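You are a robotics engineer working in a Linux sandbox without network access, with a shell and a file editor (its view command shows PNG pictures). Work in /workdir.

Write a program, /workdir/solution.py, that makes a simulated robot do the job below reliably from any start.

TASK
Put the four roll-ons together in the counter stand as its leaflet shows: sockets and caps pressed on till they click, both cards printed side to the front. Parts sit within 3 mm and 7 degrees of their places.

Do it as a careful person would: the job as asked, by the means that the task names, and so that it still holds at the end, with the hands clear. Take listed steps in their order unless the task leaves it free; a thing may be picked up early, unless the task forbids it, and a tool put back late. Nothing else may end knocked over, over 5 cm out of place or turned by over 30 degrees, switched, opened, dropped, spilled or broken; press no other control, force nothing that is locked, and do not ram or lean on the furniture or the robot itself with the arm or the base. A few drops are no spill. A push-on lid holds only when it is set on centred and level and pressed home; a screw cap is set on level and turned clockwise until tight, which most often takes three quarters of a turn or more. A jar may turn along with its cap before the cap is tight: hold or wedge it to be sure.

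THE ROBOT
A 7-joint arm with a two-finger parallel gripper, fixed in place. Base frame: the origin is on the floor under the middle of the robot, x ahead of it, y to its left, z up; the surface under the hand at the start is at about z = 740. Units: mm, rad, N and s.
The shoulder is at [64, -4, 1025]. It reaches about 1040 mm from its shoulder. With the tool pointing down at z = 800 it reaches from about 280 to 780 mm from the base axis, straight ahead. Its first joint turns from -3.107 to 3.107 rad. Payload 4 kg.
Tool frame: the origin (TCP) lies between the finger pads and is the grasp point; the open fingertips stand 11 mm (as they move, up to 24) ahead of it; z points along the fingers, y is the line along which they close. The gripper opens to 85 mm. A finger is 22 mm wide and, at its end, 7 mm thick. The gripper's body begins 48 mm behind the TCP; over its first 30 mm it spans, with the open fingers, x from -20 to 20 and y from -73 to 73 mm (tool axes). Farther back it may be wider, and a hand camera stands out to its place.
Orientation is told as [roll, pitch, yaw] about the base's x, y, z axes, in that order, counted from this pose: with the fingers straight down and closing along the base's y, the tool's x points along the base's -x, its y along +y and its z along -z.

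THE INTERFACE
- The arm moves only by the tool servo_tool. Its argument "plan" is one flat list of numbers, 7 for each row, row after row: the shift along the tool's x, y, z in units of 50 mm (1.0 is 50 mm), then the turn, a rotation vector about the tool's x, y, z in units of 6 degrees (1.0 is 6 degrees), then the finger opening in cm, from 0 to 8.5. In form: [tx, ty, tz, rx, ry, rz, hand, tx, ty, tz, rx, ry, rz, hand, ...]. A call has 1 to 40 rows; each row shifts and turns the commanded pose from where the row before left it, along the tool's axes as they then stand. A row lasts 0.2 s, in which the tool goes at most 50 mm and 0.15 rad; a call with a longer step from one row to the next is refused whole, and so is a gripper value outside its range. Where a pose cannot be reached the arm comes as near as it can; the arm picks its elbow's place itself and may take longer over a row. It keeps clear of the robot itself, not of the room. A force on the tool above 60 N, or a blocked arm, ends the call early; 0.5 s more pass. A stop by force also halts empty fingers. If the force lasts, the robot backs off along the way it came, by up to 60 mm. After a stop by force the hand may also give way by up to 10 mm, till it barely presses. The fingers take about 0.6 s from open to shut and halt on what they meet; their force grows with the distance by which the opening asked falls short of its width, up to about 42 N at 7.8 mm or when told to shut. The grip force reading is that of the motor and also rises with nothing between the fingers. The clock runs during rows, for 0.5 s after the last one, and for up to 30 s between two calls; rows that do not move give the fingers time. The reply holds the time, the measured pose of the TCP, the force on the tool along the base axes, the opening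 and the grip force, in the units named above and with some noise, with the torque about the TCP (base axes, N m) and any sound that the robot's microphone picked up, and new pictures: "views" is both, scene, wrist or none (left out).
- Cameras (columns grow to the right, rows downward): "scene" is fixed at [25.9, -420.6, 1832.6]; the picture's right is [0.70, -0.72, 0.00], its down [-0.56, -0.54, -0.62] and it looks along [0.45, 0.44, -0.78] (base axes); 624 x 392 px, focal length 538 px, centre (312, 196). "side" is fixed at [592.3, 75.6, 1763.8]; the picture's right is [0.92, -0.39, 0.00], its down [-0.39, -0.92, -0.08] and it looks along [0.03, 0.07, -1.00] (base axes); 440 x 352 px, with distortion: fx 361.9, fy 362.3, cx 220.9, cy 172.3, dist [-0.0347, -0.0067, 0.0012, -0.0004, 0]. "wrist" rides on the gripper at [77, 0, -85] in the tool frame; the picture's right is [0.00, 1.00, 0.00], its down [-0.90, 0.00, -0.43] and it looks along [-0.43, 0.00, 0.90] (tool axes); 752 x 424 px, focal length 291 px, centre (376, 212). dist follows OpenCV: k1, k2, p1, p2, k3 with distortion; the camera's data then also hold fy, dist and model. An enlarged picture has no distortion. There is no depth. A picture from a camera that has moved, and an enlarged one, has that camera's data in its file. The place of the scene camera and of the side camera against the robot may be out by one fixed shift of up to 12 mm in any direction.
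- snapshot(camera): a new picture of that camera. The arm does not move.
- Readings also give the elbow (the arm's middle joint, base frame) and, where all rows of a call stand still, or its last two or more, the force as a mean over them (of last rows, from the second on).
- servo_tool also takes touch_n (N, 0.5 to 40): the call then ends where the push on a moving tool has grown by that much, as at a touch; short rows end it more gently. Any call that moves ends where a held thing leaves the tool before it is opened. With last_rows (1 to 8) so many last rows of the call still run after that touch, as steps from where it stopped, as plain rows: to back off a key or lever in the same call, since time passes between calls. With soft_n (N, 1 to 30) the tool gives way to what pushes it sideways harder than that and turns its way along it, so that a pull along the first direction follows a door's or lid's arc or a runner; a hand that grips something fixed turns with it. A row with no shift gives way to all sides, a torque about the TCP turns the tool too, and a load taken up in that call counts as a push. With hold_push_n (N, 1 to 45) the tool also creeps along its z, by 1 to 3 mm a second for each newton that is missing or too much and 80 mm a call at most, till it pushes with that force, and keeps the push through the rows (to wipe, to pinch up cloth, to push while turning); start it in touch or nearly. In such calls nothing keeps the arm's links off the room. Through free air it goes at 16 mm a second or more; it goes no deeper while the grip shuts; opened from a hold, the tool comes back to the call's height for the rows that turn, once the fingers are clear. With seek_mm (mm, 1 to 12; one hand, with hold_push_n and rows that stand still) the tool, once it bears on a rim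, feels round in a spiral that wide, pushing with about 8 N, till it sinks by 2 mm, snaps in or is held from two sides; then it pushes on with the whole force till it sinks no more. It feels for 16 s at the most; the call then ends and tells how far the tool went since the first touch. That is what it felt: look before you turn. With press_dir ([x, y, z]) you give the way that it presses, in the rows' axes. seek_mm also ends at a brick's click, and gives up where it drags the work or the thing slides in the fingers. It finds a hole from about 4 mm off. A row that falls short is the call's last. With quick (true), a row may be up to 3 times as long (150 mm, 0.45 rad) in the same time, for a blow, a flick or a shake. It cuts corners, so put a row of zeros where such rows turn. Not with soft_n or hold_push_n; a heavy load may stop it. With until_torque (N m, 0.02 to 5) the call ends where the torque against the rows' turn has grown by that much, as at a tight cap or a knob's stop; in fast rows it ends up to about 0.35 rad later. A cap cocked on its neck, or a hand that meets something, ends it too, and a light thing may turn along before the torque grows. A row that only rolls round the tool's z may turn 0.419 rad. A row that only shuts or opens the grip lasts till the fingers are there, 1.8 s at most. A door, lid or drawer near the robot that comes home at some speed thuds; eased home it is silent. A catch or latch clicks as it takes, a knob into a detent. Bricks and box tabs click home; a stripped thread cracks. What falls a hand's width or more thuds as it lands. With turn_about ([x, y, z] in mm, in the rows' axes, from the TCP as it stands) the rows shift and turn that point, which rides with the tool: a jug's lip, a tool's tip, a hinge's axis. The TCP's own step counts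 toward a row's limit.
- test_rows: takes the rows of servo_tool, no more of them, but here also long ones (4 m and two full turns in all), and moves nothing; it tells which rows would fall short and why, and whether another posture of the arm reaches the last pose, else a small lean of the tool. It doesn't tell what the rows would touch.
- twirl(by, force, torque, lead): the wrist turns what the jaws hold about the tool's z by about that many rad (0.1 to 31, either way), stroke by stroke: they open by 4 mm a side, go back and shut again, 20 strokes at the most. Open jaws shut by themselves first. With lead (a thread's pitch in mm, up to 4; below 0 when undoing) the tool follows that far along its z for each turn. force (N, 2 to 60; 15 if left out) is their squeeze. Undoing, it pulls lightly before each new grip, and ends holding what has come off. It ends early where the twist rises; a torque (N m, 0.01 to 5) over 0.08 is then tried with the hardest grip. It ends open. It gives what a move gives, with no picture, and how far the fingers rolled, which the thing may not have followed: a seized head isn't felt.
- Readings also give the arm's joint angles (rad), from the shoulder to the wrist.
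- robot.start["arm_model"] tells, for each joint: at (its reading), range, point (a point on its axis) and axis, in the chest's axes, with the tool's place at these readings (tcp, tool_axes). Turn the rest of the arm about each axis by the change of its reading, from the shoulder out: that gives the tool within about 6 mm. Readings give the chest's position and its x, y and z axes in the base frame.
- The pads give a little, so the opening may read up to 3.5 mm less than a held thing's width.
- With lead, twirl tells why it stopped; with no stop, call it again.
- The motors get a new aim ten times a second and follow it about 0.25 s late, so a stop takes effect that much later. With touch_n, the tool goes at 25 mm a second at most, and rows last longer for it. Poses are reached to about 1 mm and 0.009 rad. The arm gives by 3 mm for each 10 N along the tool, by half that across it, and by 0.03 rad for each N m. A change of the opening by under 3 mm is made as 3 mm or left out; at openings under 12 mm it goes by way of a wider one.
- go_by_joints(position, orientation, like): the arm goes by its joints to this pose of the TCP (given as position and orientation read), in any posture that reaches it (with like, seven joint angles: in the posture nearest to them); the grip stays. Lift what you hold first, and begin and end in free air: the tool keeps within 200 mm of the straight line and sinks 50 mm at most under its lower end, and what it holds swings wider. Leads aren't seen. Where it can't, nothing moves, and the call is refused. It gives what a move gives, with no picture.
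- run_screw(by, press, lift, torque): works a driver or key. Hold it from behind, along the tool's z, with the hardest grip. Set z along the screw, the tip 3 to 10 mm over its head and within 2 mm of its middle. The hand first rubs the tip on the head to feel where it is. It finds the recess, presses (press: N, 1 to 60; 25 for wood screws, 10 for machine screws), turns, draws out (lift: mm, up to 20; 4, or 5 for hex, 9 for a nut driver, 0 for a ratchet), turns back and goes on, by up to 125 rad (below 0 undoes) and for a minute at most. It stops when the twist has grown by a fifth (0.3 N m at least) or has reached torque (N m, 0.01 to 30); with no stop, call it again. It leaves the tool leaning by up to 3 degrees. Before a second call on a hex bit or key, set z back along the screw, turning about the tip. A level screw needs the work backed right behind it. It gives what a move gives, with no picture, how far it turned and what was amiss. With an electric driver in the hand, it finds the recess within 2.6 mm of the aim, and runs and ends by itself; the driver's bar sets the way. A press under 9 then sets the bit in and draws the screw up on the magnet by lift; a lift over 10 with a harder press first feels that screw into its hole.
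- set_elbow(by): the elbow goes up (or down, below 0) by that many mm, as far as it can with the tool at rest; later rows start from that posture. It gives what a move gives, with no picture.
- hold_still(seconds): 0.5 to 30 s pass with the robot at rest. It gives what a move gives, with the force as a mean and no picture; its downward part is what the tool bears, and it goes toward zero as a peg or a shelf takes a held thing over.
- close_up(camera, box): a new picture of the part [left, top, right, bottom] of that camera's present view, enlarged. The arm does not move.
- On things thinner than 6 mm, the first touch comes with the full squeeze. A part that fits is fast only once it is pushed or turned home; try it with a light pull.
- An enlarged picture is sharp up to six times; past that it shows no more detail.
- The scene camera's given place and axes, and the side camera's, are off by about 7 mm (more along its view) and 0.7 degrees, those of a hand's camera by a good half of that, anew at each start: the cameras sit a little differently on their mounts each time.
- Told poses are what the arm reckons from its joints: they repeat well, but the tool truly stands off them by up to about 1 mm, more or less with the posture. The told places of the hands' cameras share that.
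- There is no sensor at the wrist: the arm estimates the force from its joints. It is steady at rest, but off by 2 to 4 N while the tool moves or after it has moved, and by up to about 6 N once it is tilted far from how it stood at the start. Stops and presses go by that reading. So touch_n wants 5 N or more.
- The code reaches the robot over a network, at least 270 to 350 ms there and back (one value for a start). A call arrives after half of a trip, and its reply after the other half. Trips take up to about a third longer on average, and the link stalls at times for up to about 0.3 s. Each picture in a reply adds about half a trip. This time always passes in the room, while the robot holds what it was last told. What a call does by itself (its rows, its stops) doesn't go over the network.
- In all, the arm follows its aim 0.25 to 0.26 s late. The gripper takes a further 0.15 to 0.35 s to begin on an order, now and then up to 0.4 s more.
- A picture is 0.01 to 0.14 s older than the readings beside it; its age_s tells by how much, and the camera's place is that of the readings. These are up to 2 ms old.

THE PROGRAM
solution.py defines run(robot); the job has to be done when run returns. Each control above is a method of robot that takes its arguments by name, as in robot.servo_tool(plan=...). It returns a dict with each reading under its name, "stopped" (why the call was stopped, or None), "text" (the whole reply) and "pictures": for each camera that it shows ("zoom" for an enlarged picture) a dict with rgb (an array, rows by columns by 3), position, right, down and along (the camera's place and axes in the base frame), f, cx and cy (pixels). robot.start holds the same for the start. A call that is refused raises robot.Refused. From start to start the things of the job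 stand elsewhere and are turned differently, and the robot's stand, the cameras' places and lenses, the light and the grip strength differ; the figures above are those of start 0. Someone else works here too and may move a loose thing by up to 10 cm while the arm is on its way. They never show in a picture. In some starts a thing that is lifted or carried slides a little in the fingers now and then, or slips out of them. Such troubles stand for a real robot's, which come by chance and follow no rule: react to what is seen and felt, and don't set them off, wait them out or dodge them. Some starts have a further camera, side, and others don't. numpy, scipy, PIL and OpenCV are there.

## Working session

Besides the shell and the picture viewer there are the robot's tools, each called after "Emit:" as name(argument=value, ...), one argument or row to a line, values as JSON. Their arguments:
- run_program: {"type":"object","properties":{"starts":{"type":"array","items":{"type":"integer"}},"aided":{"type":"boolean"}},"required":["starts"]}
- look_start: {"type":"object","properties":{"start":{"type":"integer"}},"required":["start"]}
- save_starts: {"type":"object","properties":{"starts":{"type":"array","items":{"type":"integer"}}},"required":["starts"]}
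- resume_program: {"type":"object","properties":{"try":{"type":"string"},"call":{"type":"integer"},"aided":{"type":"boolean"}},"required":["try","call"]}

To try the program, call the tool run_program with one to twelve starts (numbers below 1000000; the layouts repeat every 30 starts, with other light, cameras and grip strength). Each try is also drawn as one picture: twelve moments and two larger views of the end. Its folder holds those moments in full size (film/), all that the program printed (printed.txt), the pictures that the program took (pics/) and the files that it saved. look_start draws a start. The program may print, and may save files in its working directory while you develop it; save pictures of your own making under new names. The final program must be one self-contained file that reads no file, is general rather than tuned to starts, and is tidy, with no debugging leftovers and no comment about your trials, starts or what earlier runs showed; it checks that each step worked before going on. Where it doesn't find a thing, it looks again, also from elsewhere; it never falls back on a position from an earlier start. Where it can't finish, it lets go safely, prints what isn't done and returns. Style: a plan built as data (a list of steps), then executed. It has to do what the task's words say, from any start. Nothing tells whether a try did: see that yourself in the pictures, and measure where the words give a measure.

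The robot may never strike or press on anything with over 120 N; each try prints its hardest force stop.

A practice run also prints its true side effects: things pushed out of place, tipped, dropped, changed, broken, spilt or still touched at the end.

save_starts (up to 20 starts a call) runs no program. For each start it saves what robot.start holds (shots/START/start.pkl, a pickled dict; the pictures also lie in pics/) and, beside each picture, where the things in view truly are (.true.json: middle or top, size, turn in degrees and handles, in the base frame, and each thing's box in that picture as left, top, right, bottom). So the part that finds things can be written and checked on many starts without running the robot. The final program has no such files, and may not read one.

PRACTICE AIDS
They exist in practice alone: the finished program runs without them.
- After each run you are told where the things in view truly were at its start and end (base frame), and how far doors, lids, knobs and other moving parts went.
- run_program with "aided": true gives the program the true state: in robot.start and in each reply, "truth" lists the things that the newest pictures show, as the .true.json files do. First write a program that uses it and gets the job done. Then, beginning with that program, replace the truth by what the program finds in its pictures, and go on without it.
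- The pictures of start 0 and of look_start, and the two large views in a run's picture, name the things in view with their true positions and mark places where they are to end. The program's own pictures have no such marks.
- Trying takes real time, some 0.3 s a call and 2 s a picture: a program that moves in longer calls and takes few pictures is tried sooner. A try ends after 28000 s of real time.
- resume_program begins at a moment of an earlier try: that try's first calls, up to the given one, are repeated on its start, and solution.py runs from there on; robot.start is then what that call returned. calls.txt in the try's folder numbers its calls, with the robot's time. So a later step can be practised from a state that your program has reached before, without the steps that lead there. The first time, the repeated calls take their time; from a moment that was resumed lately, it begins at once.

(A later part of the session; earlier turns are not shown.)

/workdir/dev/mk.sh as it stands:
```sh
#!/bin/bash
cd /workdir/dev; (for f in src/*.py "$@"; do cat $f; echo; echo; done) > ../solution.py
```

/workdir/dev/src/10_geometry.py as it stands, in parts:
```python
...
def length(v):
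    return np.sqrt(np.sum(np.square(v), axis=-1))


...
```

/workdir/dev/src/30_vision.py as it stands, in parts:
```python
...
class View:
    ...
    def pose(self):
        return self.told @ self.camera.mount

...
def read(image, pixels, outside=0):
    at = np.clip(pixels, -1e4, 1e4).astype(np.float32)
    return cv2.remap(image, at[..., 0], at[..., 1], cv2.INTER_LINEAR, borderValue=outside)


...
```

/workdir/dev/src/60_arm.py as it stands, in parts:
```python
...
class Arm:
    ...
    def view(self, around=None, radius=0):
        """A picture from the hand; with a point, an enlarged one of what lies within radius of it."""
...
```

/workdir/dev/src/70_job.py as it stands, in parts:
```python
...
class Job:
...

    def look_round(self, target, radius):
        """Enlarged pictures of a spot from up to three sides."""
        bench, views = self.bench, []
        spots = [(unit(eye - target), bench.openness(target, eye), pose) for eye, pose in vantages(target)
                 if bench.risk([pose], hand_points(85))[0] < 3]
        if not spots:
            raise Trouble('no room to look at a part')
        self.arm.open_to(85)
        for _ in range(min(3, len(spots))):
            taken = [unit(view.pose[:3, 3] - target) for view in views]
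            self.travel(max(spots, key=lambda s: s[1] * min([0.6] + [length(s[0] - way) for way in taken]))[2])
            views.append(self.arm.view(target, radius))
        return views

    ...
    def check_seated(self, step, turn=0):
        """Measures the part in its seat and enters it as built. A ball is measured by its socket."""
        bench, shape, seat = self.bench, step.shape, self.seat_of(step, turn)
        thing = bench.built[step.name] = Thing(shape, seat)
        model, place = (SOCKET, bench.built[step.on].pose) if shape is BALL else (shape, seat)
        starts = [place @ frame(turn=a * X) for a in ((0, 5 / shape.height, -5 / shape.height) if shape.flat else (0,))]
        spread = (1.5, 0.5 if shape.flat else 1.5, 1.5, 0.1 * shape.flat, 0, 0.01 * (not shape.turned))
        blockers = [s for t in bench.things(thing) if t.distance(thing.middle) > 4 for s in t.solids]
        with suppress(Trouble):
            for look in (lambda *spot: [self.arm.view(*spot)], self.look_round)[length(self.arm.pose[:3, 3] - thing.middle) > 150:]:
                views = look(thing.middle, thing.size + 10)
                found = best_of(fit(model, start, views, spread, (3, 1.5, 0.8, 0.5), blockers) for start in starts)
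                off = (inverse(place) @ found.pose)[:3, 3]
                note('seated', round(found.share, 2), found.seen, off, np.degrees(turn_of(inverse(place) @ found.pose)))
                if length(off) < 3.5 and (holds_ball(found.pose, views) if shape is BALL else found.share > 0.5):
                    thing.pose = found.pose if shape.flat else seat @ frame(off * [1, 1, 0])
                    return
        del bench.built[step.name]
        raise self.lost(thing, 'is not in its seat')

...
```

```bash
cd /workdir; cat dev/src/50_detect.py
```

```text
# ---------------------------------------------------------------- finding things on the table

CELL, RACK_HEIGHT, UNSEEN = 4.0, 31.0, 320.0
GRID = np.stack(np.meshgrid(np.arange(120, 1120, CELL), np.arange(-720, 720, CELL), [0.0], indexing='ij'), -1)[:, :, 0]


def evidence(views, paint, z, excuse):
    """For each cell of the grid at height z, the share of the views in which it has the paint.

    A view in which something else is in the way is excused by that much.
    """
    painted = seen = 0
    for view in views:
        pixels = view.project(GRID + z * Z)
        found, bare, free = (read(mask, pixels) for mask in (view.paints[paint], view.paints['table'], view.free))
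        painted, seen = painted + found, seen + excuse * (found + bare) + (1 - excuse) * free
    return painted / np.maximum(seen, 1.3)


@lru_cache(None)
def stencil(outline, turned, angle):
    """Weights that reward paint within an outline and penalise paint just outside it."""
    size = int((length(np.array(outline)) + 24) / CELL)
    offsets = CELL * np.moveaxis(np.mgrid[-size:size + 1, -size:size + 1, :1], 0, -1)[:, :, 0]
    local = np.abs(apply(frame(turn=-angle * Z), offsets))[..., :2]
    outside = length(local) - outline[0] if turned else (local - outline).max(-1)
    inner, outer = outside < 0, (outside > 8) & (outside < 20)
    return (inner / inner.sum() - outer / outer.sum()).astype(np.float32)


def candidates(shape, views, level, wanted=1.0, height=None, excuse=0.6):
    """The likeliest places of a shape by its paint, as (score, pose); wanted weighs the cells."""
    paint = evidence(views, shape.paint, level + (height or shape.level), excuse * shape.turned)
    angles = [0.0] if shape.turned else np.radians(np.arange(0, 180, 4))
    scores = np.array([cv2.filter2D(paint, -1, stencil(shape.outline, shape.turned, a)) for a in angles])
    best, found = wanted * scores.max(0), []
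    while best.max() > 0.2 and len(found) < 7 * shape.count - 2:
        cell = np.unravel_index(best.argmax(), best.shape)
        found.append((best[cell], frame(GRID[cell] + level * Z, angles[scores[:, cell[0], cell[1]].argmax()] * Z)))
        best[length(GRID - GRID[cell]) < max(24, shape.outline[0] / 2)] = 0
    return found


class Thing:
    def __init__(self, shape, pose):
        self.shape, self.pose = shape, pose

    @property
    def solids(self):
        return [(solid, self.pose) for solid in self.shape.solids]

    @property
    def middle(self):
        return apply(self.pose, self.shape.height / 2 * Z)

    @property
    def size(self):
        return length(np.array([*self.shape.outline, self.shape.height / 2]))

    def distance(self, points):
        local = apply(inverse(self.pose), points)
        return np.min([solid.distance(local) for solid in self.shape.solids], axis=0)


def showing(shape, place, views):
    """The views in which nothing stands in front of a round part at this place."""
    points = apply(place, ring(shape.level * Z, 0.6 * shape.outline[0])[:, :3])
    return [v for v in views if read(v.paints[shape.paint] + v.paints['table'], v.project(points)[None]).mean() > 0.4]


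def identify(shape, place, views, blockers):
    """The best fit of a shape that stands upright near a place that its paint suggests."""
    if shape.flat:
        starts = [fit(Racked(shape), place @ frame((x, 0, 8)), views, (20, 20, 0, 0.03, 0, 0.3),
                      shape.half / np.array([3, 4.5, 7, 11])).pose for x in (0, -shape.half / 3, shape.half / 3)]
        return best_of(fit(Racked(shape), s, views, (5, 5, 0, 0.03, 0, 0.1), (5, 3, 1.5), blockers) for s in starts)
    if shape.turned:
        views = showing(shape, place, views) or views
    spread = (10, 10, 5 * (shape is BALL), 0, 0, 0.2 * (not shape.turned))
    return fit(shape, place, views, spread, (8, 5, 3, 1.5), blockers)


def painted_middle(spot, paint, views):
    """The middle of the largest body over a spot on the table that has this paint in every view."""
    cells = spot + np.moveaxis(np.mgrid[-36:37:3, -36:37:3, 2:110:3], 0, -1)
    flat = cells.reshape(len(cells), -1, 3)
    painted = sum(read(v.paints[paint], v.project(flat)) for v in views).reshape(cells.shape[:3])
    weight = ndimage.gaussian_filter(painted, 3) * (1 - length((cells - spot)[..., :2]) / 150)
    body = ndimage.label(weight > 0.75 * weight.max())[0]
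    return cells[body == body.flat[weight.argmax()]].mean(0)


def holds_ball(socket, views):
    """A ball is bright, where an empty socket is darker within than at its rim."""
    middle, rim = (np.median([read(v.colours, v.project(apply(socket, ring(SOCKET.height * Z, radius)[:, :3]))[None]).mean(2)
                              for v in views]) for radius in (4.5, 13.9))
    note('ball light', round(middle, 2), round(middle ** 2 / rim, 2))
    return middle ** 2 > 0.88 * rim


def merit(found):
    return (found.share - 0.3) * found.seen ** 0.25


def print_side(card, views, blockers):
    """Above 0 where the print is on the side that the card's pose has it, below 0 where it is not."""
    shape, votes = card.shape, 0
    face = np.stack(np.meshgrid(np.linspace(4 - shape.half, shape.half - 4, 100), 0, np.linspace(25, shape.height - 3, 40)), -1)
    for view in views:
        eye = view.pose[:3, 3]
        facing = -unit(eye - card.middle) @ card.pose[:3, 1]
        points = apply(card.pose, face.reshape(-1, 3) - 1.4 * np.sign(facing) * Y)
        pixels = view.project(points)[None]
        seen = (read(view.free, pixels)[0] > 0.9) & ~hidden(points, eye, blockers, 2)
        if abs(facing) > 0.25 and seen.mean() > 0.25:
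            tints = unit(read(view.colours, pixels)[0][seen])
            printed = np.mean(length(tints - np.median(tints, axis=0)) > 0.12)
            note('print', round(facing, 2), round(seen.mean(), 2), round(printed, 3))
            votes += facing * (1 if printed > 0.025 else -1)
    return votes


def crowding(gaps, wish, softness):
    """The cost of the gaps that each pose leaves, where wish mm would be comfortable."""
    return (np.maximum(wish - gaps.min(1), 0) / softness) ** 2


class Bench:
    """What is known of the table: its edges, the parts, and how high anything else may stand."""
    cells, sides = GRID[::2, ::2], np.array([Y, X, -Y])

    def __init__(self):
        self.level, self.loose, self.built, self.foreign = 740.0, [], {}, None
        self.extents, self.clutter = [], np.full(self.cells.shape[:2], UNSEEN)

    def things(self, *without):
        return [t for t in self.loose + list(self.built.values()) if t not in without]

    def blockers(self, *without):
        return [solid for thing in self.things(*without) for solid in thing.solids]

    def stacked(self, pose):
        """The round parts that stand on one axis with this place."""
        return [t for t in self.things() if t.shape.turned and length((t.pose - pose)[:2, 3]) < 9]

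    def count(self, shape):
        return sum(thing.shape is shape for thing in self.things())

    def carve(self, view):
        """Wherever the table shows, nothing stands in the line of sight."""
        patches = ndimage.label(cv2.erode(cv2.medianBlur(view.paints['table'], 3), np.ones((5, 5))))[0]
        areas = np.bincount(patches.ravel(), patches.ravel() > 0)
        table = (areas > max(areas.max() / 5, 4000))[patches].astype(np.float32)
        for z in np.arange(0, min(UNSEEN, view.pose[2, 3] - self.level - 50), 10):
            free = read(table, view.project(self.cells + (self.level + z) * Z)) > 0.5
            self.clutter[free] = np.minimum(self.clutter[free], z)
        bare = view.on_level(np.argwhere(table)[:, ::-1], self.level)
        self.extents.append((bare[length(bare - view.pose[:3, 3]) < 650] @ self.sides.T).max(0, initial=0))
        for thing in self.things():
            berth, height = (50, RACK_HEIGHT) if thing.shape.flat and thing in self.loose else (16, 0)
            near = thing.distance(self.cells + thing.middle[2] * Z) < berth
            self.clutter[near] = np.minimum(self.clutter[near], height)
        self.edges = np.array([np.percentile(e[e > e.max() - 40], 70) for e in np.transpose(self.extents)])
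        vars(self).pop('room', None)

    @property
    def top(self):
        """Which cells of the fine grid are on the table."""
        return (self.from_walls(GRID) > 10) & (GRID[..., 0] > self.cells[self.clutter == 0, 0].min() + 20)

    @property
    def middle(self):
        return np.array([480, (self.edges[0] - 400) / 2, self.level])

    def from_walls(self, points):
        """The distance from the walls that may rise just behind the table's edges."""
        return (self.edges + 8 - points @ self.sides.T).min(-1)

    @cached_property
    def room(self):
        """The distance to the clutter from each point of a grid over the table; negative within it."""
        heights = np.where(self.clutter < UNSEEN, self.clutter, np.inf)
        solid = np.where(self.from_walls(self.cells) < 25, 0, heights)[..., None] > 2 * CELL * np.arange(60) + CELL
        return 2 * CELL * np.where(solid, 0.5 - ndimage.distance_transform_edt(solid),
                                   ndimage.distance_transform_edt(~solid) - 0.5)

    def from_clutter(self, points):
        cells = np.moveaxis((points - self.cells[0, 0] - self.level * Z) / (2 * CELL), -1, 0)
        return ndimage.map_coordinates(self.room, cells, order=1, mode='nearest')

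    def risk(self, poses, points, without=()):
        """For each pose, how badly the points carried by it crowd what is on the table."""
        points = np.array([apply(pose, points) for pose in poses])
        risk = crowding(self.from_clutter(points), 14, 6)
        firm = [(points[..., 2] - self.level, 7, 2), (self.from_walls(points), 14, 4)]
        for thing in self.things(*without):
            near = length(points - thing.middle) < thing.size + 25
            if near.any():
                firm.append((np.full(near.shape, np.inf), 14, 4))
                firm[-1][0][near] = thing.distance(points[near])
        return risk + sum(crowding(gaps, *ease) + 1000 * (gaps.min(1) < 1) for gaps, *ease in firm)

    def openness(self, target, eye):
        """1 where nothing stands between a spot and the eye, less otherwise."""
        line = np.linspace(target + 45 * unit(eye - target), eye, 30)
        others = [solid for t in self.things() if t.distance(target) > 5 for solid in t.solids]
        blocked = self.from_clutter(line).min() < 0 or hidden(target[None], eye, others, 5)[0]
        return 0.2 if blocked else 1

    def free_spots(self, *without):
        """The two handy places on the table that have most room round them."""
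        spots = self.middle + np.mgrid[-100:161:20, -240:241:20, :1].reshape(3, -1).T
        around = spots[:, None] + ring(10 * Z, 40, step=20)[:, :3]
        room = np.min([self.from_clutter(around).min(1) + 40] + [t.distance(spots) for t in self.things(*without)], axis=0)
        first = spots[room.argmax()]
        return first, spots[(room * (length(spots - first) > 80)).argmax()]

    def move_stand(self, pose):
        move = pose @ inverse(self.built['stand'].pose)
        for thing in self.built.values():
            thing.pose = move @ thing.pose

    def follow_stand(self, views):
        """Finds the stand again, with all that is built on it."""
        stand = self.built['stand']
        load = [(solid, inverse(stand.pose) @ t.pose) for t in self.built.values() if t is not stand for solid in t.shape.solids]
        places = [p @ frame(turn=a * Z) for _, p in candidates(STAND, views, self.level) for a in (0, np.pi)]
        starts = [stand.pose] + [fit(Deck(), p, views, SLIDE_AND_TURN, (16, 10, 6, 3)).pose for p in places]
        found = best_of(fit(STAND, s, views, SLIDE_AND_TURN, (3, 1.5, 0.8), [(solid, s @ T) for solid, T in load]) for s in starts)
        note('follow', round(found.share, 2), found.seen, (inverse(stand.pose) @ found.pose)[:2, 3])
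        if found.share > 0.6:
            self.move_stand(found.pose)

    def take_stock(self, shapes, views):
        """Replaces what is known of the clutter and of these loose parts by what the views show."""
        self.search(shapes, views)
        self.extents, self.clutter[:] = [], UNSEEN
        for view in views:
            self.carve(view)
        if self.foreign is None:
            self.foreign = cv2.resize(self.clutter, GRID.shape[1::-1]) > RACK_HEIGHT
        note('stock', len(self.loose), self.edges, sorted((t.shape.name[:2], *t.pose[:2, 3].round().astype(int).tolist()) for t in self.loose))

    def unexplained(self, shape, views):
        """The views without the known parts that could be taken for this shape."""
        alike = [t for t in self.things() if t.shape.turned and t.shape.coat == shape.coat]
        return [view.without([solid for thing in alike for solid in thing.solids]) for view in views]

    def strays(self, shape, views, near):
        """The spots whose paint may be that of a part gone astray near a point, the likeliest first."""
        views = self.unexplained(shape, views)
        wanted = self.top * (1 - 0.5 * self.foreign) / (1 + length((GRID - near)[..., :2]) / 600)
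        looks = [(shape, shape.level)] + [(BALL if shape is BOTTLE else shape, z) for z in (12, 24, 40, 60, 85)]
        found = [(score, place[:3, 3] + min(z, 85 if look is not BOTTLE else 32) * Z) for look, z in looks
                 for score, place in candidates(look, views, self.level, wanted, z, 0.2)]
        points = []
        for score, point in sorted(found, key=lambda f: -f[0]):
            if len(points) < 5 and all(length((point - other)[:2]) > 30 for other in points):
                note('   stray', shape.name, round(score, 2), point)
                points.append(point)
        return points

    def examine(self, shape, point, views):
        """The part of this shape that lies near a point in whatever way, or None."""
        views, centre = self.unexplained(shape, views), frame(shape.height / 2 * Z)
        if shape.turned:
            middle = painted_middle(point * [1, 1, 0] + self.level * Z, shape.coat, views)
            slants = [np.cos(up) * way + np.sin(up) * Z for up in degrees(50, 50) for way in direction(degrees(180, 30)[1:])]
            starts = [along(point, Z)] + [along(middle, axis) for axis in ([Z] if shape is BALL else [Z, -Z] + slants)]
        else:
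            starts = [raised(place, z) for z in (8, 24, 40, 56) for _, place in
                      candidates(shape, views, self.level, length((GRID - point)[..., :2]) < 60, z)]
        spread = np.array([8, 8, 8, 0.3, 0.3, 0.2 * (not shape.turned)]) * ((1, 1, 1, 0, 0, 0) if shape is BALL else 1)
        rough = [fit(shape, start @ inverse(centre), views, spread, (8, 5, 3, 2), about=start) for start in starts]
        fine = [fit(shape, f.pose, views, 0.4 * spread, (3, 2, 1.2, 0.8), about=f.pose @ centre) for f in sorted(rough, key=merit)[-8:]]
        for f in sorted(fine, key=merit)[::-1][:3]: note('      ', round(f.share, 2), f.seen, round(merit(f), 1), Thing(shape, f.pose).middle, f.pose[:3, 2].round(2).tolist())
        fine = [f for f in fine if f.share > 0.5 and f.seen > 60]
        if not fine:
            return None
        pose = max(fine, key=merit).pose
        if tilt_of(pose) < 0.05:
            pose = frame(pose[:3, 3], heading(pose) * Z)
            pose[2, 3] = max(pose[2, 3], self.level)
        return Thing(shape, along(pose[:3, 3], pose[:3, 2]) if shape.turned else pose)

    def search(self, shapes, views):
        """Finds the loose parts of these shapes that stand upright, the large and plain ones first."""
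        self.loose = [t for t in self.loose if t.shape not in shapes]
        for paint in ('green', 'yellow', 'dark', 'orange', 'white'):
            found = []
            for shape in [s for s in shapes if s.paint == paint and self.count(s) < s.count]:
                for score, place in candidates(shape, views, self.level, self.top):
                    best = identify(shape, place, views, self.blockers())
                    if best.share > 0.45 and best.seen > 40:
                        found.append((score * best.share * min(best.seen, 200) ** 0.5, Thing(shape, best.pose)))
            for score, thing in sorted(found, key=lambda f: -f[0]):
                spot = thing.middle * [1, 1, 0] + (self.level + 12) * Z
                if self.count(thing.shape) < thing.shape.count and all(t.distance(spot) > 5 for t in self.things()):
                    self.loose.append(thing)
                    thing.score = score  # note
                elif all(t.distance(spot) > 5 for t in self.things()): note('   spare', thing.shape.name, spot, round(score, 1))
```

```bash
cd /workdir; cat dev/src/60_arm.py dev/src/65_plan.py
```

```text
# ---------------------------------------------------------------- the arm

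SHOULDER = np.array([60.0, 0, 1025])
UPPER_ARM, FOREARM, HAND = 420.8, 314.4, 309.5
DOWN = frame(turn=np.pi * Y)


def tool_frame(position, spin, lean=(0, 0)):
    """The tool spun about the vertical, then leant so that the fingers point along lean."""
    return frame(position, (lean[1], -lean[0], 0)) @ frame(turn=spin * Z) @ DOWN


def bearing(point):
    return np.arctan2(point[1] - SHOULDER[1], point[0] - SHOULDER[0])


def attitude(T, roll=0.0):
    """Position, spin and lean of a tool frame, with the spin nearest to that roll of the wrist."""
    lean = np.arccos(np.clip(-T[2, 2], -1, 1)) * unit(T[:2, 2])
    spin = heading(frame(turn=(-lean[1], lean[0], 0)) @ T @ DOWN)
    near = bearing(T[:3, 3]) + roll - np.pi
    return np.array([*T[:3, 3], near + wrap(spin - near), *lean])


def reachable(T, margin=1.0):
    """Whether the arm, elbow up, has this pose well away from its limits and singular postures."""
    wrist = T[:3, 3] - HAND * T[:3, 2] - SHOULDER
    span = length(wrist)
    if not 243 + 22 * margin < span < 734 - 10 * margin:
        return False
    upper, fore = (np.arcsin(wrist[2] / span) + way * np.arccos((a ** 2 + span ** 2 - b ** 2) / (2 * a * span))
                   for way, a, b in ((1, UPPER_ARM, FOREARM), (-1, FOREARM, UPPER_ARM)))
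    out = unit(wrist * [1, 1, 0])
    x, y, z = (np.cos(fore) * out + np.sin(fore) * Z) @ T[:3, :3]
    bend = (np.sin(fore) * out - np.cos(fore) * Z) @ T[:3, 2] + 0.6 * abs(np.cross(Z, out) @ T[:3, 2])
    roll = max(abs(np.arctan2(y, x)), abs(attitude(T)[3] - bearing(T[:3, 3]) + np.pi))
    return np.cos(upper) > 0.1 * margin and bend > 0.22 * margin and np.arccos(z) < 2.04 - 0.1 * margin and roll < 3.1 - 0.3 * margin


def between(start, goals, step, roll=0.0):
    """Tool frames through the goals, at most step mm and 0.13 rad apart."""
    start, poses = attitude(start, roll), []
    for end in map(attitude, goals):
        count = int(np.ceil(max(length((end - start)[:3]) / step, length((end - start)[3:]) / 0.13, 1e-6)))
        poses += [tool_frame(at[:3], at[3], at[4:]) for at in np.linspace(start, end, count + 1)[1:]]
        start = end
    return poses


class Arm:
    """Moves the tool between frames and keeps the newest readings.

    Rows count from the commanded pose, which is never told: aim is the estimate of it.
    """

    def __init__(self, robot):
        self.robot, self.camera, self.heard = robot, Camera(), []
        self.take(robot.start)
        self.aim, self.opening = self.pose, min(85.0, self.width)

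    def take(self, reply):
        turn = Rotation.from_euler('xyz', reply['orientation']).as_matrix()
        self.pose = frame(reply['position'], turn) @ DOWN
        self.width, self.joints, self.elbow = reply['width'], reply['joint angles'], np.array(reply['elbow'])
        self.roll = self.joints[6]
        self.heard += [reply['heard']] if reply.get('heard') else []
        self.stopped = reply['stopped']

    def send(self, poses, rest, **options):
        """Runs through the poses and rests; tells whether the tool stands at the last one."""
        poses = [self.aim] + poses
        poses += poses[-1:] * rest
        for first in range(0, len(poses) - 1, 40):
            rows = [inverse(a) @ b for a, b in zip(poses[first:first + 40], poses[first + 1:])]
            plan = [[*row[:3, 3] / 50, *turn_of(row) / np.radians(6), self.opening / 10] for row in rows]
            self.take(self.robot.servo_tool(plan=np.ravel(plan).tolist(), **options))
            error = inverse(poses[first + len(rows)]) @ self.pose
            if self.stopped or length(error[:3, 3]) > 10:
                break
        error = inverse(poses[-1]) @ self.pose
        turned, there = length(turn_of(error)) < 0.02, length(error[:3, 3]) < 2
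        if turned and there and not self.stopped:
            self.aim = poses[-1] @ frame(0.25 * error[:3, 3], 0.25 * turn_of(error))
            return True
        self.aim = frame(self.pose[:3, 3], (poses[-1] if turned else self.pose)[:3, :3])
        return False

    def move(self, *goals, step=40, rest=2, **options):
        """Goes through the goals; tells whether it got there without a stop."""
        if self.send(between(self.aim, goals, step, self.roll), rest, **options):
            return True
        return not self.stopped and self.send(between(self.aim, goals[-1:], step, self.roll), rest, **options)

    def open_to(self, opening):
        self.opening, aim = float(np.clip(opening, 0, 85)), self.aim
        self.send([], 1)
        self.aim = aim

    def raise_elbow(self):
        """Brings the elbow back on top where it has drifted to a side."""
        if abs((self.elbow - SHOULDER) @ np.cross(Z, direction(bearing(apply(self.pose, -HAND * Z))))) > 50:
            self.take(self.robot.set_elbow(by=400))
            self.aim = self.pose

    def unwind(self):
        """Takes the plain posture for the present pose, if the joints are wound against each other."""
        if max(abs(self.joints[2]), abs(self.joints[4])) > 0.9:
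            turn = Rotation.from_matrix((self.pose @ DOWN)[:3, :3]).as_euler('xyz')
            self.take(self.robot.go_by_joints(position=self.pose[:3, 3].tolist(), orientation=turn.tolist(),
                                              like=[0, 0.3, 0, 1.6, 0, 0.8, 0]))
            self.aim = self.pose

    def clicked(self):
        return any(word in sound for sound in self.heard for word in ('snap', 'click'))

    def push(self, force, **options):
        """Presses straight down, whichever way the tool leans."""
        self.send([], 4, hold_push_n=force, press_dir=(-self.aim[2, :3]).tolist(), **options)

    def view(self, around=None, radius=0):
        """A picture from the hand; with a point, an enlarged one of what lies within radius of it."""
        if around is None:
            return View(self.robot.snapshot(camera='wrist')['pictures']['wrist'], self.camera, self.width)
        x, y, z = apply(inverse(self.pose @ CAMERA_IN_TOOL @ self.camera.mount), around)
        size = np.array([752, 424])
        half = size / 2 * np.clip(291 * radius / max(z, 1) / 212, 1 / 6, 1)
        middle = np.clip(size / 2 + 291 * np.array([x, y]) / max(z, 1), half, size - half)
        box = np.round([*middle - half, *middle + half]).astype(int).tolist()
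        return View(self.robot.close_up(camera='wrist', box=box)['pictures']['zoom'], self.camera, self.width)
# ---------------------------------------------------------------- the plan

# width: between the pads; pinch: height of the grip on the part; lowest: height of the fingertips.
Hold = namedtuple('Hold', 'width pinch lowest')

# holds: the best first; depth: how far it goes into its seat; slack: how far above home it may seem to rest;
# press: the forces tried in turn until it clicks; lean: its tilt to the front as it goes in.
Handling = namedtuple('Handling', 'holds depth slack press lean', defaults=((), 0.0))
HANDLING = {
    PLATE: Handling([Hold(16, 11, 3.5)], depth=12, slack=3),
    BOTTLE: Handling([Hold(37, 38, 22), Hold(30, 60, 53.5)], depth=16, slack=3),
    SOCKET: Handling([Hold(30.5, 14, 7)], depth=8, slack=3, press=(28, 34, 40)),
    BALL: Handling([Hold(25, 12.5, 6.5)], depth=14, slack=11),
    CAP: Handling([Hold(36.5, 24, 9)], depth=28, slack=3.5, press=(20, 28, 36)),
    HEADER: Handling([Hold(3, 113, 99)], depth=16, slack=9),
    TICKET: Handling([Hold(3, 35, 30)], depth=10, slack=5.5, lean=0.17),
}

# The part goes to the place 'at' in the frame of the part named by 'on'.
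Step = namedtuple('Step', 'name shape on at')


def make_plan():
    """The leaflet's steps in their order; each row is filled from its middle outward."""
    wells = (1, 2, 0, 3)
    plan = [Step('plate', PLATE, 'stand', (0, 0, STAND.deck))]
    plan += [Step(f'bottle {n + 1}', BOTTLE, 'plate', (PLATE.wells[n], 0, 0)) for n in wells]
    plan += [Step(f'socket {n + 1}', SOCKET, f'bottle {n + 1}', (0, 0, 56)) for n in wells]
    plan += [Step(f'ball {n + 1}', BALL, f'socket {n + 1}', (0, 0, 6.5)) for n in wells]
    plan += [Step(f'cap {n + 1}', CAP, f'socket {n + 1}', (0, 0, -4)) for n in wells]
    plan += [Step('header card', HEADER, 'stand', (0, 45, STAND.deck))]
    plan += [Step('ticket', TICKET, 'stand', (0, -46, STAND.deck))]
    return plan


# ---------------------------------------------------------------- grips and routes

class Grip(namedtuple('Grip', 'cost pose width opening rise tip')):
    """A way to hold a part.

    pose: the tool in the part's frame; opening: of the fingers as they come; rise: how far
    they back off to be clear of it; tip: by how much a card is tipped about its foot as they shut.
    """

    def on(self, thing):
        return thing.pose @ frame(turn=self.tip * X) @ self.pose


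def pinching(width, height, spin, pitch, aside, inside):
    """The tool with its fingertips that far past a point on the part's axis."""
    return tool_frame(height * Z, spin) @ frame(turn=pitch * Y) @ frame((aside, 0, inside - fingertip(width)))


def turns(shape):
    """The turns about its own z that leave a part looking the same."""
    return np.radians(np.arange(0, 360, 15) if shape.turned else (0, 180) if shape is PLATE else (0,))


@lru_cache(None)
def mounting_grips(shape):
    """The grips that leave a part's foot free for its seat. The plate is taken by the web between two wells."""
    spins = (0, np.pi) if shape.flat else turns(shape) + np.pi / 2 * (shape is PLATE)
    pitches = degrees(60, 15)[4:] if shape.flat else degrees(75, 5) if shape.turned else degrees(15, 15)
    grips = []
    for (rank, hold), spin, pitch in itertools.product(enumerate(HANDLING[shape].holds), spins, pitches):
        aside = 7 * np.sin(pitch)
        inside = (hold.pinch - hold.lowest - (11 - abs(aside)) * abs(np.sin(pitch))) / np.cos(pitch)
        pose = pinching(hold.width, hold.pinch, spin, pitch, aside + 25 * (shape is HEADER and pitch == 0), inside)
        if inside > 2 and Thing(shape, np.eye(4)).distance(apply(pose, HAND_BODY)).min() > 5:
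            for tip in degrees(21 * shape.flat, 3):
                opening = hold.width + (28 if shape is PLATE else 11 if tip else 16) + 2 * shape.height * abs(np.sin(tip))
                cost = min((pitch / 0.26) ** 2, abs(pitch) / 0.13) + (tip / 0.1) ** 2 + 6 * rank
                grips.append(Grip(cost, pose, hold.width, round(opening), max(shape.height - hold.lowest + 12, 32), tip))
    return [grip for grip in grips if grip.opening < 80]


def turning_grips(thing):
    """The grips across a round part that lies or stands on its head."""
    width, height = HANDLING[thing.shape].holds[0].width, thing.shape.height
    for spin, pitch in itertools.product(turns(thing.shape), degrees(180, 7.5)):
        _, slope, down = (thing.pose @ pinching(width, 0, spin, pitch, 0, 0))[2, :3]
        if down < -0.45 and abs(slope) < 0.6:
            for share, inside in itertools.product((0.4, 0.55, 0.7), (3, 7)):
                yield Grip(40 * slope ** 2 + 10 * abs(share - 0.55) + (7 - inside) / 2,
                           pinching(width, share * height, spin, pitch, 0, inside), width, round(width + 16), 50, 0)


def above(tool, by):
    """The tool moved as nearly upward as the faces of its pads allow."""
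    return shifted(tool, by * unit(Z - tool[2, 1] * tool[:3, 1]))


def routes(start, goal):
    """Ways from start to goal as (effort, poses): higher or lower, and more or less round about at either end."""
    asides = [(far / 90, far * way) for far in (80, 170) for way in direction(degrees(180, 45)[1:])]
    detours = [(0, 0 * X, 0 * X)] + [(e, a * first, a * last) for e, a in asides for first, last in ((1, 0), (0, 1), (1, 1))]
    for rise, (effort, first, last) in itertools.product((0, 25, 50, 90, 140, 200), detours):
        z = max(start[2, 3], goal[2, 3]) + rise
        a, b = (above(pose, z - pose[2, 3]) for pose in (start, goal))
        yield rise / 50 + effort, [pose for pose in (a, shifted(a, first), shifted(b, last), b) if reachable(pose)] + [goal]


def vantages(target):
    """Poses of the tool from which its camera looks at a point, as (the camera's place, pose)."""
    out = direction(bearing(target))
    for height, back, aside in itertools.product((230, 330), (0, 120, -90, 230), (-150, 150, 0, -75, 75)):
        eye = target - back * out + aside * np.cross(Z, out) + height * Z
        tools = [tool_frame((0, 0, 0), bearing(target) - np.pi, (lean + np.arctan2(back, height)) * out)
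                 for lean in (0.36, 0.2, 0.05)]
        poses = [shifted(tool, eye - apply(tool, CAMERA_IN_TOOL[:3, 3])) for tool in tools]
        yield from [(eye, pose) for pose in poses if reachable(pose)][:1]
```

Emit:
run_program(
  starts=[16,17,19,20],
)

```text
start 16: the program ran to its end; ended at 181 s after 79 calls; force stops 0; side effects: none; picture: runs/022_start16/film.png
truly, at the start (base frame, mm): wooden counter stand middle [657.0, 105.0, 756.0], turned -86.0 degrees; green well plate middle [507.0, 106.0, 748.0], turned -94.0 degrees; green header card middle [677.0, 493.0, 810.0], turned 6.0 degrees; yellow ticket middle [544.0, 478.0, 768.0], turned 6.0 degrees; brown roll-on bottle middle [586.0, 375.0, 772.0], turned 46.0 degrees; white roller ball middle [380.0, -153.0, 752.0], turned 24.0 degrees; brown roll-on bottle middle [781.0, 226.0, 772.0], turned 97.0 degrees; white roller ball middle [504.0, -195.0, 752.0], turned -89.0 degrees; brown roll-on bottle middle [425.0, 282.0, 772.0], turned 176.0 degrees; white roller ball middle [756.0, 30.0, 752.0], turned -100.0 degrees; brown roll-on bottle middle [709.0, 411.0, 772.0], turned -57.0 degrees; white roller ball middle [875.0, -189.0, 752.0], turned 162.0 degrees; white ball socket middle [543.0, 277.0, 750.0], turned -79.0 degrees; orange cap middle [567.0, -139.0, 760.0], turned 175.0 degrees; white ball socket middle [630.0, 281.0, 750.0], turned -88.0 degrees; orange cap middle [633.0, -165.0, 760.0], turned -87.0 degrees
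truly, at the end (base frame, mm): wooden counter stand middle [657.0, 105.0, 756.0], turned -86.0 degrees; green well plate middle [637.0, 105.0, 776.0], turned -86.0 degrees; green header card middle [677.0, 493.0, 810.0], turned 6.0 degrees; yellow ticket middle [544.0, 478.0, 768.0], turned 6.0 degrees; brown roll-on bottle middle [586.0, 375.0, 772.0], turned 46.0 degrees; white roller ball middle [380.0, -153.0, 752.0], turned 24.0 degrees; brown roll-on bottle middle [781.0, 226.0, 772.0], turned 97.0 degrees; white roller ball middle [504.0, -195.0, 752.0], turned -89.0 degrees; brown roll-on bottle middle [425.0, 282.0, 772.0], turned 176.0 degrees; white roller ball middle [756.0, 30.0, 752.0], turned -100.0 degrees; brown roll-on bottle middle [709.0, 411.0, 772.0], turned -57.0 degrees; white roller ball middle [875.0, -189.0, 752.0], turned 162.0 degrees; white ball socket middle [543.0, 277.0, 750.0], turned -79.0 degrees; orange cap middle [567.0, -139.0, 760.0], turned 175.0 degrees; white ball socket middle [630.0, 281.0, 750.0], turned -88.0 degrees; orange cap middle [633.0, -165.0, 760.0], turned -87.0 degrees
plate: injected slip
EXC TypeError('slice indices must be integers or None or have an __index__ method')

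start 17: the program ran to its end; ended at 297 s after 100 calls; force stops 0; side effects: none; picture: runs/022_start17/film.png
truly, at the start (base frame, mm): wooden counter stand middle [601.0, 151.0, 756.0], turned -88.0 degrees; green well plate middle [409.0, 418.0, 748.0], turned 0.0 degrees; green header card middle [650.0, 510.0, 810.0], turned -2.0 degrees; yellow ticket middle [516.0, 511.0, 768.0], turned -2.0 degrees; brown roll-on bottle middle [410.0, 202.0, 772.0], turned 22.0 degrees; white roller ball middle [508.0, 152.0, 752.0], turned -108.0 degrees; brown roll-on bottle middle [355.0, 513.0, 772.0], turned 100.0 degrees; white roller ball middle [711.0, 183.0, 752.0], turned -23.0 degrees; brown roll-on bottle middle [694.0, 410.0, 772.0], turned 90.0 degrees; white roller ball middle [700.0, -151.0, 752.0], turned 3.0 degrees; brown roll-on bottle middle [721.0, 84.0, 772.0], turned 147.0 degrees; white roller ball middle [893.0, -117.0, 752.0], turned 119.0 degrees; white ball socket middle [448.0, 271.0, 750.0], turned -135.0 degrees; orange cap middle [429.0, -3.0, 760.0], turned -76.0 degrees; white ball socket middle [460.0, 348.0, 750.0], turned -104.0 degrees; orange cap middle [485.0, -117.0, 760.0], turned -69.0 degrees
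truly, at the end (base frame, mm): wooden counter stand middle [601.0, 151.0, 756.0], turned -88.0 degrees; green well plate middle [602.0, 150.0, 764.0], turned -88.0 degrees; green header card middle [650.0, 510.0, 810.0], turned -2.0 degrees; yellow ticket middle [516.0, 511.0, 768.0], turned -2.0 degrees; brown roll-on bottle middle [410.0, 202.0, 772.0], turned 22.0 degrees; white roller ball middle [508.0, 152.0, 752.0], turned -108.0 degrees; brown roll-on bottle middle [355.0, 513.0, 772.0], turned 100.0 degrees; white roller ball middle [711.0, 183.0, 752.0], turned -23.0 degrees; brown roll-on bottle middle [694.0, 410.0, 772.0], turned 90.0 degrees; white roller ball middle [700.0, -151.0, 752.0], turned 3.0 degrees; brown roll-on bottle middle [721.0, 84.0, 772.0], turned 147.0 degrees; white roller ball middle [893.0, -117.0, 752.0], turned 119.0 degrees; white ball socket middle [448.0, 271.0, 750.0], turned -135.0 degrees; orange cap middle [429.0, -3.0, 760.0], turned -76.0 degrees; white ball socket middle [460.0, 348.0, 750.0], turned -104.0 degrees; orange cap middle [485.0, -117.0, 760.0], turned -69.0 degrees
plate: the plate is not where it was
EXC TypeError('slice indices must be integers or None or have an __index__ method')

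start 19: the program ran to its end; ended at 245 s after 100 calls; force stops 0; side effects: none; picture: runs/022_start19/film.png
truly, at the start (base frame, mm): wooden counter stand middle [615.0, -30.0, 756.0], turned -90.0 degrees; green well plate middle [418.0, -23.0, 748.0], turned -24.0 degrees; green header card middle [673.0, 319.0, 810.0], turned -10.0 degrees; yellow ticket middle [540.0, 340.0, 768.0], turned -10.0 degrees; brown roll-on bottle middle [379.0, 266.0, 772.0], turned 44.0 degrees; white roller ball middle [489.0, -138.0, 752.0], turned 142.0 degrees; brown roll-on bottle middle [493.0, 232.0, 772.0], turned -3.0 degrees; white roller ball middle [506.0, -396.0, 752.0], turned -43.0 degrees; brown roll-on bottle middle [607.0, 241.0, 772.0], turned 95.0 degrees; white roller ball middle [657.0, -187.0, 752.0], turned 55.0 degrees; brown roll-on bottle middle [714.0, 30.0, 772.0], turned 82.0 degrees; white roller ball middle [353.0, -133.0, 752.0], turned -130.0 degrees; white ball socket middle [493.0, 160.0, 750.0], turned -91.0 degrees; orange cap middle [391.0, -272.0, 760.0], turned -119.0 degrees; white ball socket middle [430.0, 135.0, 750.0], turned 30.0 degrees; orange cap middle [539.0, -334.0, 760.0], turned -68.0 degrees
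truly, at the end (base frame, mm): wooden counter stand middle [615.0, -30.0, 756.0], turned -90.0 degrees; green well plate middle [616.0, -30.0, 764.0], turned -90.0 degrees; green header card middle [673.0, 319.0, 810.0], turned -10.0 degrees; yellow ticket middle [540.0, 340.0, 768.0], turned -10.0 degrees; brown roll-on bottle middle [379.0, 266.0, 772.0], turned 44.0 degrees; white roller ball middle [489.0, -138.0, 752.0], turned 142.0 degrees; brown roll-on bottle middle [493.0, 232.0, 772.0], turned -3.0 degrees; white roller ball middle [506.0, -396.0, 752.0], turned -43.0 degrees; brown roll-on bottle middle [607.0, 241.0, 772.0], turned 95.0 degrees; white roller ball middle [657.0, -187.0, 752.0], turned 55.0 degrees; brown roll-on bottle middle [714.0, 30.0, 772.0], turned 82.0 degrees; white roller ball middle [353.0, -133.0, 752.0], turned -130.0 degrees; white ball socket middle [493.0, 160.0, 750.0], turned -91.0 degrees; orange cap middle [391.0, -272.0, 760.0], turned -119.0 degrees; white ball socket middle [430.0, 135.0, 750.0], turned 30.0 degrees; orange cap middle [539.0, -334.0, 760.0], turned -68.0 degrees
plate: injected slip
EXC TypeError('slice indices must be integers or None or have an __index__ method')

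start 20: the program ran to its end; ended at 181 s after 81 calls; force stops 0; side effects: none; picture: runs/022_start20/film.png
truly, at the start (base frame, mm): wooden counter stand middle [610.0, 47.0, 756.0], turned -96.0 degrees; green well plate middle [492.0, 31.0, 748.0], turned -90.0 degrees; green header card middle [653.0, 379.0, 810.0], turned -3.0 degrees; yellow ticket middle [519.0, 383.0, 768.0], turned -3.0 degrees; brown roll-on bottle middle [408.0, 213.0, 772.0], turned -13.0 degrees; white roller ball middle [389.0, -9.0, 752.0], turned -171.0 degrees; brown roll-on bottle middle [538.0, 312.0, 772.0], turned 20.0 degrees; white roller ball middle [399.0, -133.0, 752.0], turned 151.0 degrees; brown roll-on bottle middle [627.0, 268.0, 772.0], turned 42.0 degrees; white roller ball middle [893.0, -268.0, 752.0], turned 15.0 degrees; brown roll-on bottle middle [723.0, 156.0, 772.0], turned 66.0 degrees; white roller ball middle [717.0, 49.0, 752.0], turned 21.0 degrees; white ball socket middle [513.0, 226.0, 750.0], turned -98.0 degrees; orange cap middle [477.0, -276.0, 760.0], turned 155.0 degrees; white ball socket middle [568.0, 223.0, 750.0], turned -94.0 degrees; orange cap middle [563.0, -271.0, 760.0], turned -58.0 degrees
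truly, at the end (base frame, mm): wooden counter stand middle [610.0, 47.0, 756.0], turned -96.0 degrees; green well plate middle [595.0, 44.0, 776.0], turned -96.0 degrees; green header card middle [653.0, 379.0, 810.0], turned -3.0 degrees; yellow ticket middle [519.0, 383.0, 768.0], turned -3.0 degrees; brown roll-on bottle middle [408.0, 213.0, 772.0], turned -13.0 degrees; white roller ball middle [389.0, -9.0, 752.0], turned -171.0 degrees; brown roll-on bottle middle [538.0, 312.0, 772.0], turned 20.0 degrees; white roller ball middle [399.0, -133.0, 752.0], turned 151.0 degrees; brown roll-on bottle middle [627.0, 268.0, 772.0], turned 42.0 degrees; white roller ball middle [893.0, -268.0, 752.0], turned 15.0 degrees; brown roll-on bottle middle [723.0, 156.0, 772.0], turned 66.0 degrees; white roller ball middle [717.0, 49.0, 752.0], turned 21.0 degrees; white ball socket middle [513.0, 226.0, 750.0], turned -98.0 degrees; orange cap middle [477.0, -276.0, 760.0], turned 155.0 degrees; white ball socket middle [568.0, 223.0, 750.0], turned -94.0 degrees; orange cap middle [563.0, -271.0, 760.0], turned -58.0 degrees
plate: injected slip
EXC TypeError('slice indices must be integers or None or have an __index__ method')
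```

```bash
cd /workdir; for s in 16 17 19 20; do echo == $s; cat runs/022_start$s/notes.txt | cut -c1-220 | tail -25; done
```

```text
== 16
  79 Traceback (most recent call last):
  File "solution.py", line 1643, in run
    try: _run(tap)
         ~~~~^^^^^
  File "solution.py", line 1616, in run
    while plan and persist(robot, plan[0].name, partial(job.mount, plan[0])):
                   ~~~~~~~^^^^^^^^^^^^^^^^^^^^^^^^^^^^^^^^^^^^^^^^^^^^^^^^^^
  File "solution.py", line 1605, in persist
    action(attempt)
    ~~~~~~^^^^^^^^^
  File "solution.py", line 1661, in _mount2
    _mount(self,step,attempt)
    ~~~~~~^^^^^^^^^^^^^^^^^^^
  File "solution.py", line 1504, in mount
    self.recover(step, attempt)
    ~~~~~~~~~~~~^^^^^^^^^^^^^^^
  File "solution.py", line 1586, in recover
    self.check_seated(step)
    ~~~~~~~~~~~~~~~~~^^^^^^
  File "solution.py", line 1450, in check_seated
    for look in (lambda *spot: [self.arm.view(*spot)], self.look_round)[length(self.arm.pose[:3, 3] - thing.middle) > 150:]:
                ~~~~~~~~~~~~~~~~~~~~~~~~~~~~~~~~~~~~~~~~~~~~~~~~~~~~~~~^^^^^^^^^^^^^^^^^^^^^^^^^^^^^^^^^^^^^^^^^^^^^^^^^^^^
TypeError: slice indices must be integers or None or have an __index__ method

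  79 end, real 227 cpu 72
== 17
  95 stand 0.85 229 [0.1 0.5]
  96 grip 0.78 339 [-0.3  0.5  0.5] [-0. -0. -0.]
  98 gap -0.5 [0.2 0.6]
 100 Traceback (most recent call last):
  File "solution.py", line 1643, in run
    try: _run(tap)
         ~~~~^^^^^
  File "solution.py", line 1616, in run
    while plan and persist(robot, plan[0].name, partial(job.mount, plan[0])):
                   ~~~~~~~^^^^^^^^^^^^^^^^^^^^^^^^^^^^^^^^^^^^^^^^^^^^^^^^^^
  File "solution.py", line 1605, in persist
    action(attempt)
    ~~~~~~^^^^^^^^^
  File "solution.py", line 1661, in _mount2
    _mount(self,step,attempt)
    ~~~~~~^^^^^^^^^^^^^^^^^^^
  File "solution.py", line 1513, in mount
    self.check_seated(step, turn)
    ~~~~~~~~~~~~~~~~~^^^^^^^^^^^^
  File "solution.py", line 1450, in check_seated
    for look in (lambda *spot: [self.arm.view(*spot)], self.look_round)[length(self.arm.pose[:3, 3] - thing.middle) > 150:]:
                ~~~~~~~~~~~~~~~~~~~~~~~~~~~~~~~~~~~~~~~~~~~~~~~~~~~~~~~^^^^^^^^^^^^^^^^^^^^^^^^^^^^^^^^^^^^^^^^^^^^^^^^^^^^
TypeError: slice indices must be integers or None or have an __index__ method

 100 end, real 305 cpu 99
== 19
  95 stand 0.85 227 [ 0.4 -0.1]
  96 grip 0.79 334 [ 0.5 -0.2 -0.7] [ 0.  -0.5  0.1]
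  98 gap -0.5 [-0.  -0.9]
 100 Traceback (most recent call last):
  File "solution.py", line 1643, in run
    try: _run(tap)
         ~~~~^^^^^
  File "solution.py", line 1616, in run
    while plan and persist(robot, plan[0].name, partial(job.mount, plan[0])):
                   ~~~~~~~^^^^^^^^^^^^^^^^^^^^^^^^^^^^^^^^^^^^^^^^^^^^^^^^^^
  File "solution.py", line 1605, in persist
    action(attempt)
    ~~~~~~^^^^^^^^^
  File "solution.py", line 1661, in _mount2
    _mount(self,step,attempt)
    ~~~~~~^^^^^^^^^^^^^^^^^^^
  File "solution.py", line 1513, in mount
    self.check_seated(step, turn)
    ~~~~~~~~~~~~~~~~~^^^^^^^^^^^^
  File "solution.py", line 1450, in check_seated
    for look in (lambda *spot: [self.arm.view(*spot)], self.look_round)[length(self.arm.pose[:3, 3] - thing.middle) > 150:]:
                ~~~~~~~~~~~~~~~~~~~~~~~~~~~~~~~~~~~~~~~~~~~~~~~~~~~~~~~^^^^^^^^^^^^^^^^^^^^^^^^^^^^^^^^^^^^^^^^^^^^^^^^^^^^
TypeError: slice indices must be integers or None or have an __index__ method

 100 end, real 260 cpu 79
== 20
  81 Traceback (most recent call last):
  File "solution.py", line 1643, in run
    try: _run(tap)
         ~~~~^^^^^
  File "solution.py", line 1616, in run
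    while plan and persist(robot, plan[0].name, partial(job.mount, plan[0])):
                   ~~~~~~~^^^^^^^^^^^^^^^^^^^^^^^^^^^^^^^^^^^^^^^^^^^^^^^^^^
  File "solution.py", line 1605, in persist
    action(attempt)
    ~~~~~~^^^^^^^^^
  File "solution.py", line 1661, in _mount2
    _mount(self,step,attempt)
    ~~~~~~^^^^^^^^^^^^^^^^^^^
  File "solution.py", line 1504, in mount
    self.recover(step, attempt)
    ~~~~~~~~~~~~^^^^^^^^^^^^^^^
  File "solution.py", line 1586, in recover
    self.check_seated(step)
    ~~~~~~~~~~~~~~~~~^^^^^^
  File "solution.py", line 1450, in check_seated
    for look in (lambda *spot: [self.arm.view(*spot)], self.look_round)[length(self.arm.pose[:3, 3] - thing.middle) > 150:]:
                ~~~~~~~~~~~~~~~~~~~~~~~~~~~~~~~~~~~~~~~~~~~~~~~~~~~~~~~^^^^^^^^^^^^^^^^^^^^^^^^^^^^^^^^^^^^^^^^^^^^^^^^^^^^
TypeError: slice indices must be integers or None or have an __index__ method

  81 end, real 226 cpu 70
```

```bash
cd /workdir/dev; python3 - <<'E'
import re
p='src/70_job.py'; s=open(p).read()
s=s.replace("""        with suppress(Trouble):
            for look in (lambda *spot: [self.arm.view(*spot)], self.look_round)[length(self.arm.pose[:3, 3] - thing.middle) > 150:]:
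""","""        near = length(self.arm.pose[:3, 3] - thing.middle) < 150
        with suppress(Trouble):
            for look in (self.glance, self.look_round) if near else (self.look_round,):
""")
s=s.replace('''    def look_round(self, target, radius):''','''    def glance(self, target, radius):
        return [self.arm.view(target, radius)]

    def look_round(self, target, radius):''')
open(p,'w').write(s)
E
./mk.sh dbg.py slip.py; cd ..; head -30 runs/022_start17/notes.txt | cut -c1-250; which pyflakes flake8 pylint; python3 -c "import pyflakes"
```

```text
   0 ==== looking round 0
  30 travel 24.3 4 [600. 148. 900.] [-90.   0.  -0.]
  33 travel 20.9 5 [580. 148. 900.] [-180.    22.9   -0. ]
  36 travel 12.7 5 [600. 148. 900.] [-270.   -0.    0.]
  40 calibrate 0.44 4751
  40 calibrate 0.95 4978
  40 stock 19 [588.1 992.  803.4] [('ba', 507, 152), ('ba', 699, -151), ('ba', 710, 183), ('ba', 892, -117), ('bo', 354, 513), ('bo', 409, 202), ('bo', 693, 410), ('bo', 720, 84), ('ca', 428, -3), ('ca', 484, -117), ('ca', 645, -100), ('ca', 733, -94
  40 ==== plate 0
  40 SLIPS {np.str_('socket 3'), np.str_('cap 4'), np.str_('ball 3'), np.str_('bottle 3')}
  40 choose 7.2 [408.5 417.7 740.4] [-90.5  -0.   -0. ] 16 0
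  41 travel 0.0 5 [408.5 417.7 800.3] [-90.5  -0.   -0. ]
  45 found 0.02 774 [-52.9   3.1   0. ]
  45 TROUBLE the plate is not where it was
  45 ==== plate 1
  46 travel 0.0 5 [ 550.   40. 1060.] [-180.    20.6   -0. ]
  76 follow 0.94 3204 [ 0.1 -0.1]
  76 stock 18 [588.1 991.  771.1] [('ba', 507, 152), ('ba', 699, -151), ('ba', 710, 183), ('ba', 892, -117), ('bo', 354, 513), ('bo', 409, 202), ('bo', 693, 410), ('bo', 720, 84), ('ca', 428, -3), ('ca', 485, -117), ('ca', 645, -100), ('ca', 733, -94
  76    stray plate 0.66 [472.  444.  750.4]
  76    stray plate 0.48 [408.  444.  750.4]
  76    stray plate 0.4 [536.  444.  750.4]
  76    stray plate 0.34 [620.  532.  764.4]
  76    stray plate 0.3 [684.  528.  764.4]
  77 travel 3.4 5 [388.2 464.  874.6] [-132.9   14.    15.1]
  79 travel 3.5 3 [430.8 179.  966.7] [-132.9   31.5   34. ]
  82 travel 1.7 3 [480.2 452.8 897.3] [-132.9   -0.5   -0.5]
  85        0.84 1265 3.2 [473.3 444.3 747.8] [0.0, -0.0, 1.0]
  85        0.84 1265 3.2 [473.3 444.3 747.8] [0.0, -0.0, 1.0]
  85        0.1 1243 -1.2 [528.7 442.6 758.9] [-0.02, 0.1, 1.0]
  85 choose 56.2 [473.3 444.3 740.4] [-90.6  -0.   -0. ] 16 0
  86 travel 56.1 5 [473.3 444.3 800.3] [-90.6  -0.   -0. ]which: no pyflakes in (/usr/local/sbin:/usr/local/bin:/usr/sbin:/usr/bin:/sbin:/bin)
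which: no flake8 in (/usr/local/sbin:/usr/local/bin:/usr/sbin:/usr/bin:/sbin:/bin)
which: no pylint in (/usr/local/sbin:/usr/local/bin:/usr/sbin:/usr/bin:/sbin:/bin)
Traceback (most recent call last):
  File "<string>", line 1, in <module>
    import pyflakes
ModuleNotFoundError: No module named 'pyflakes'
```

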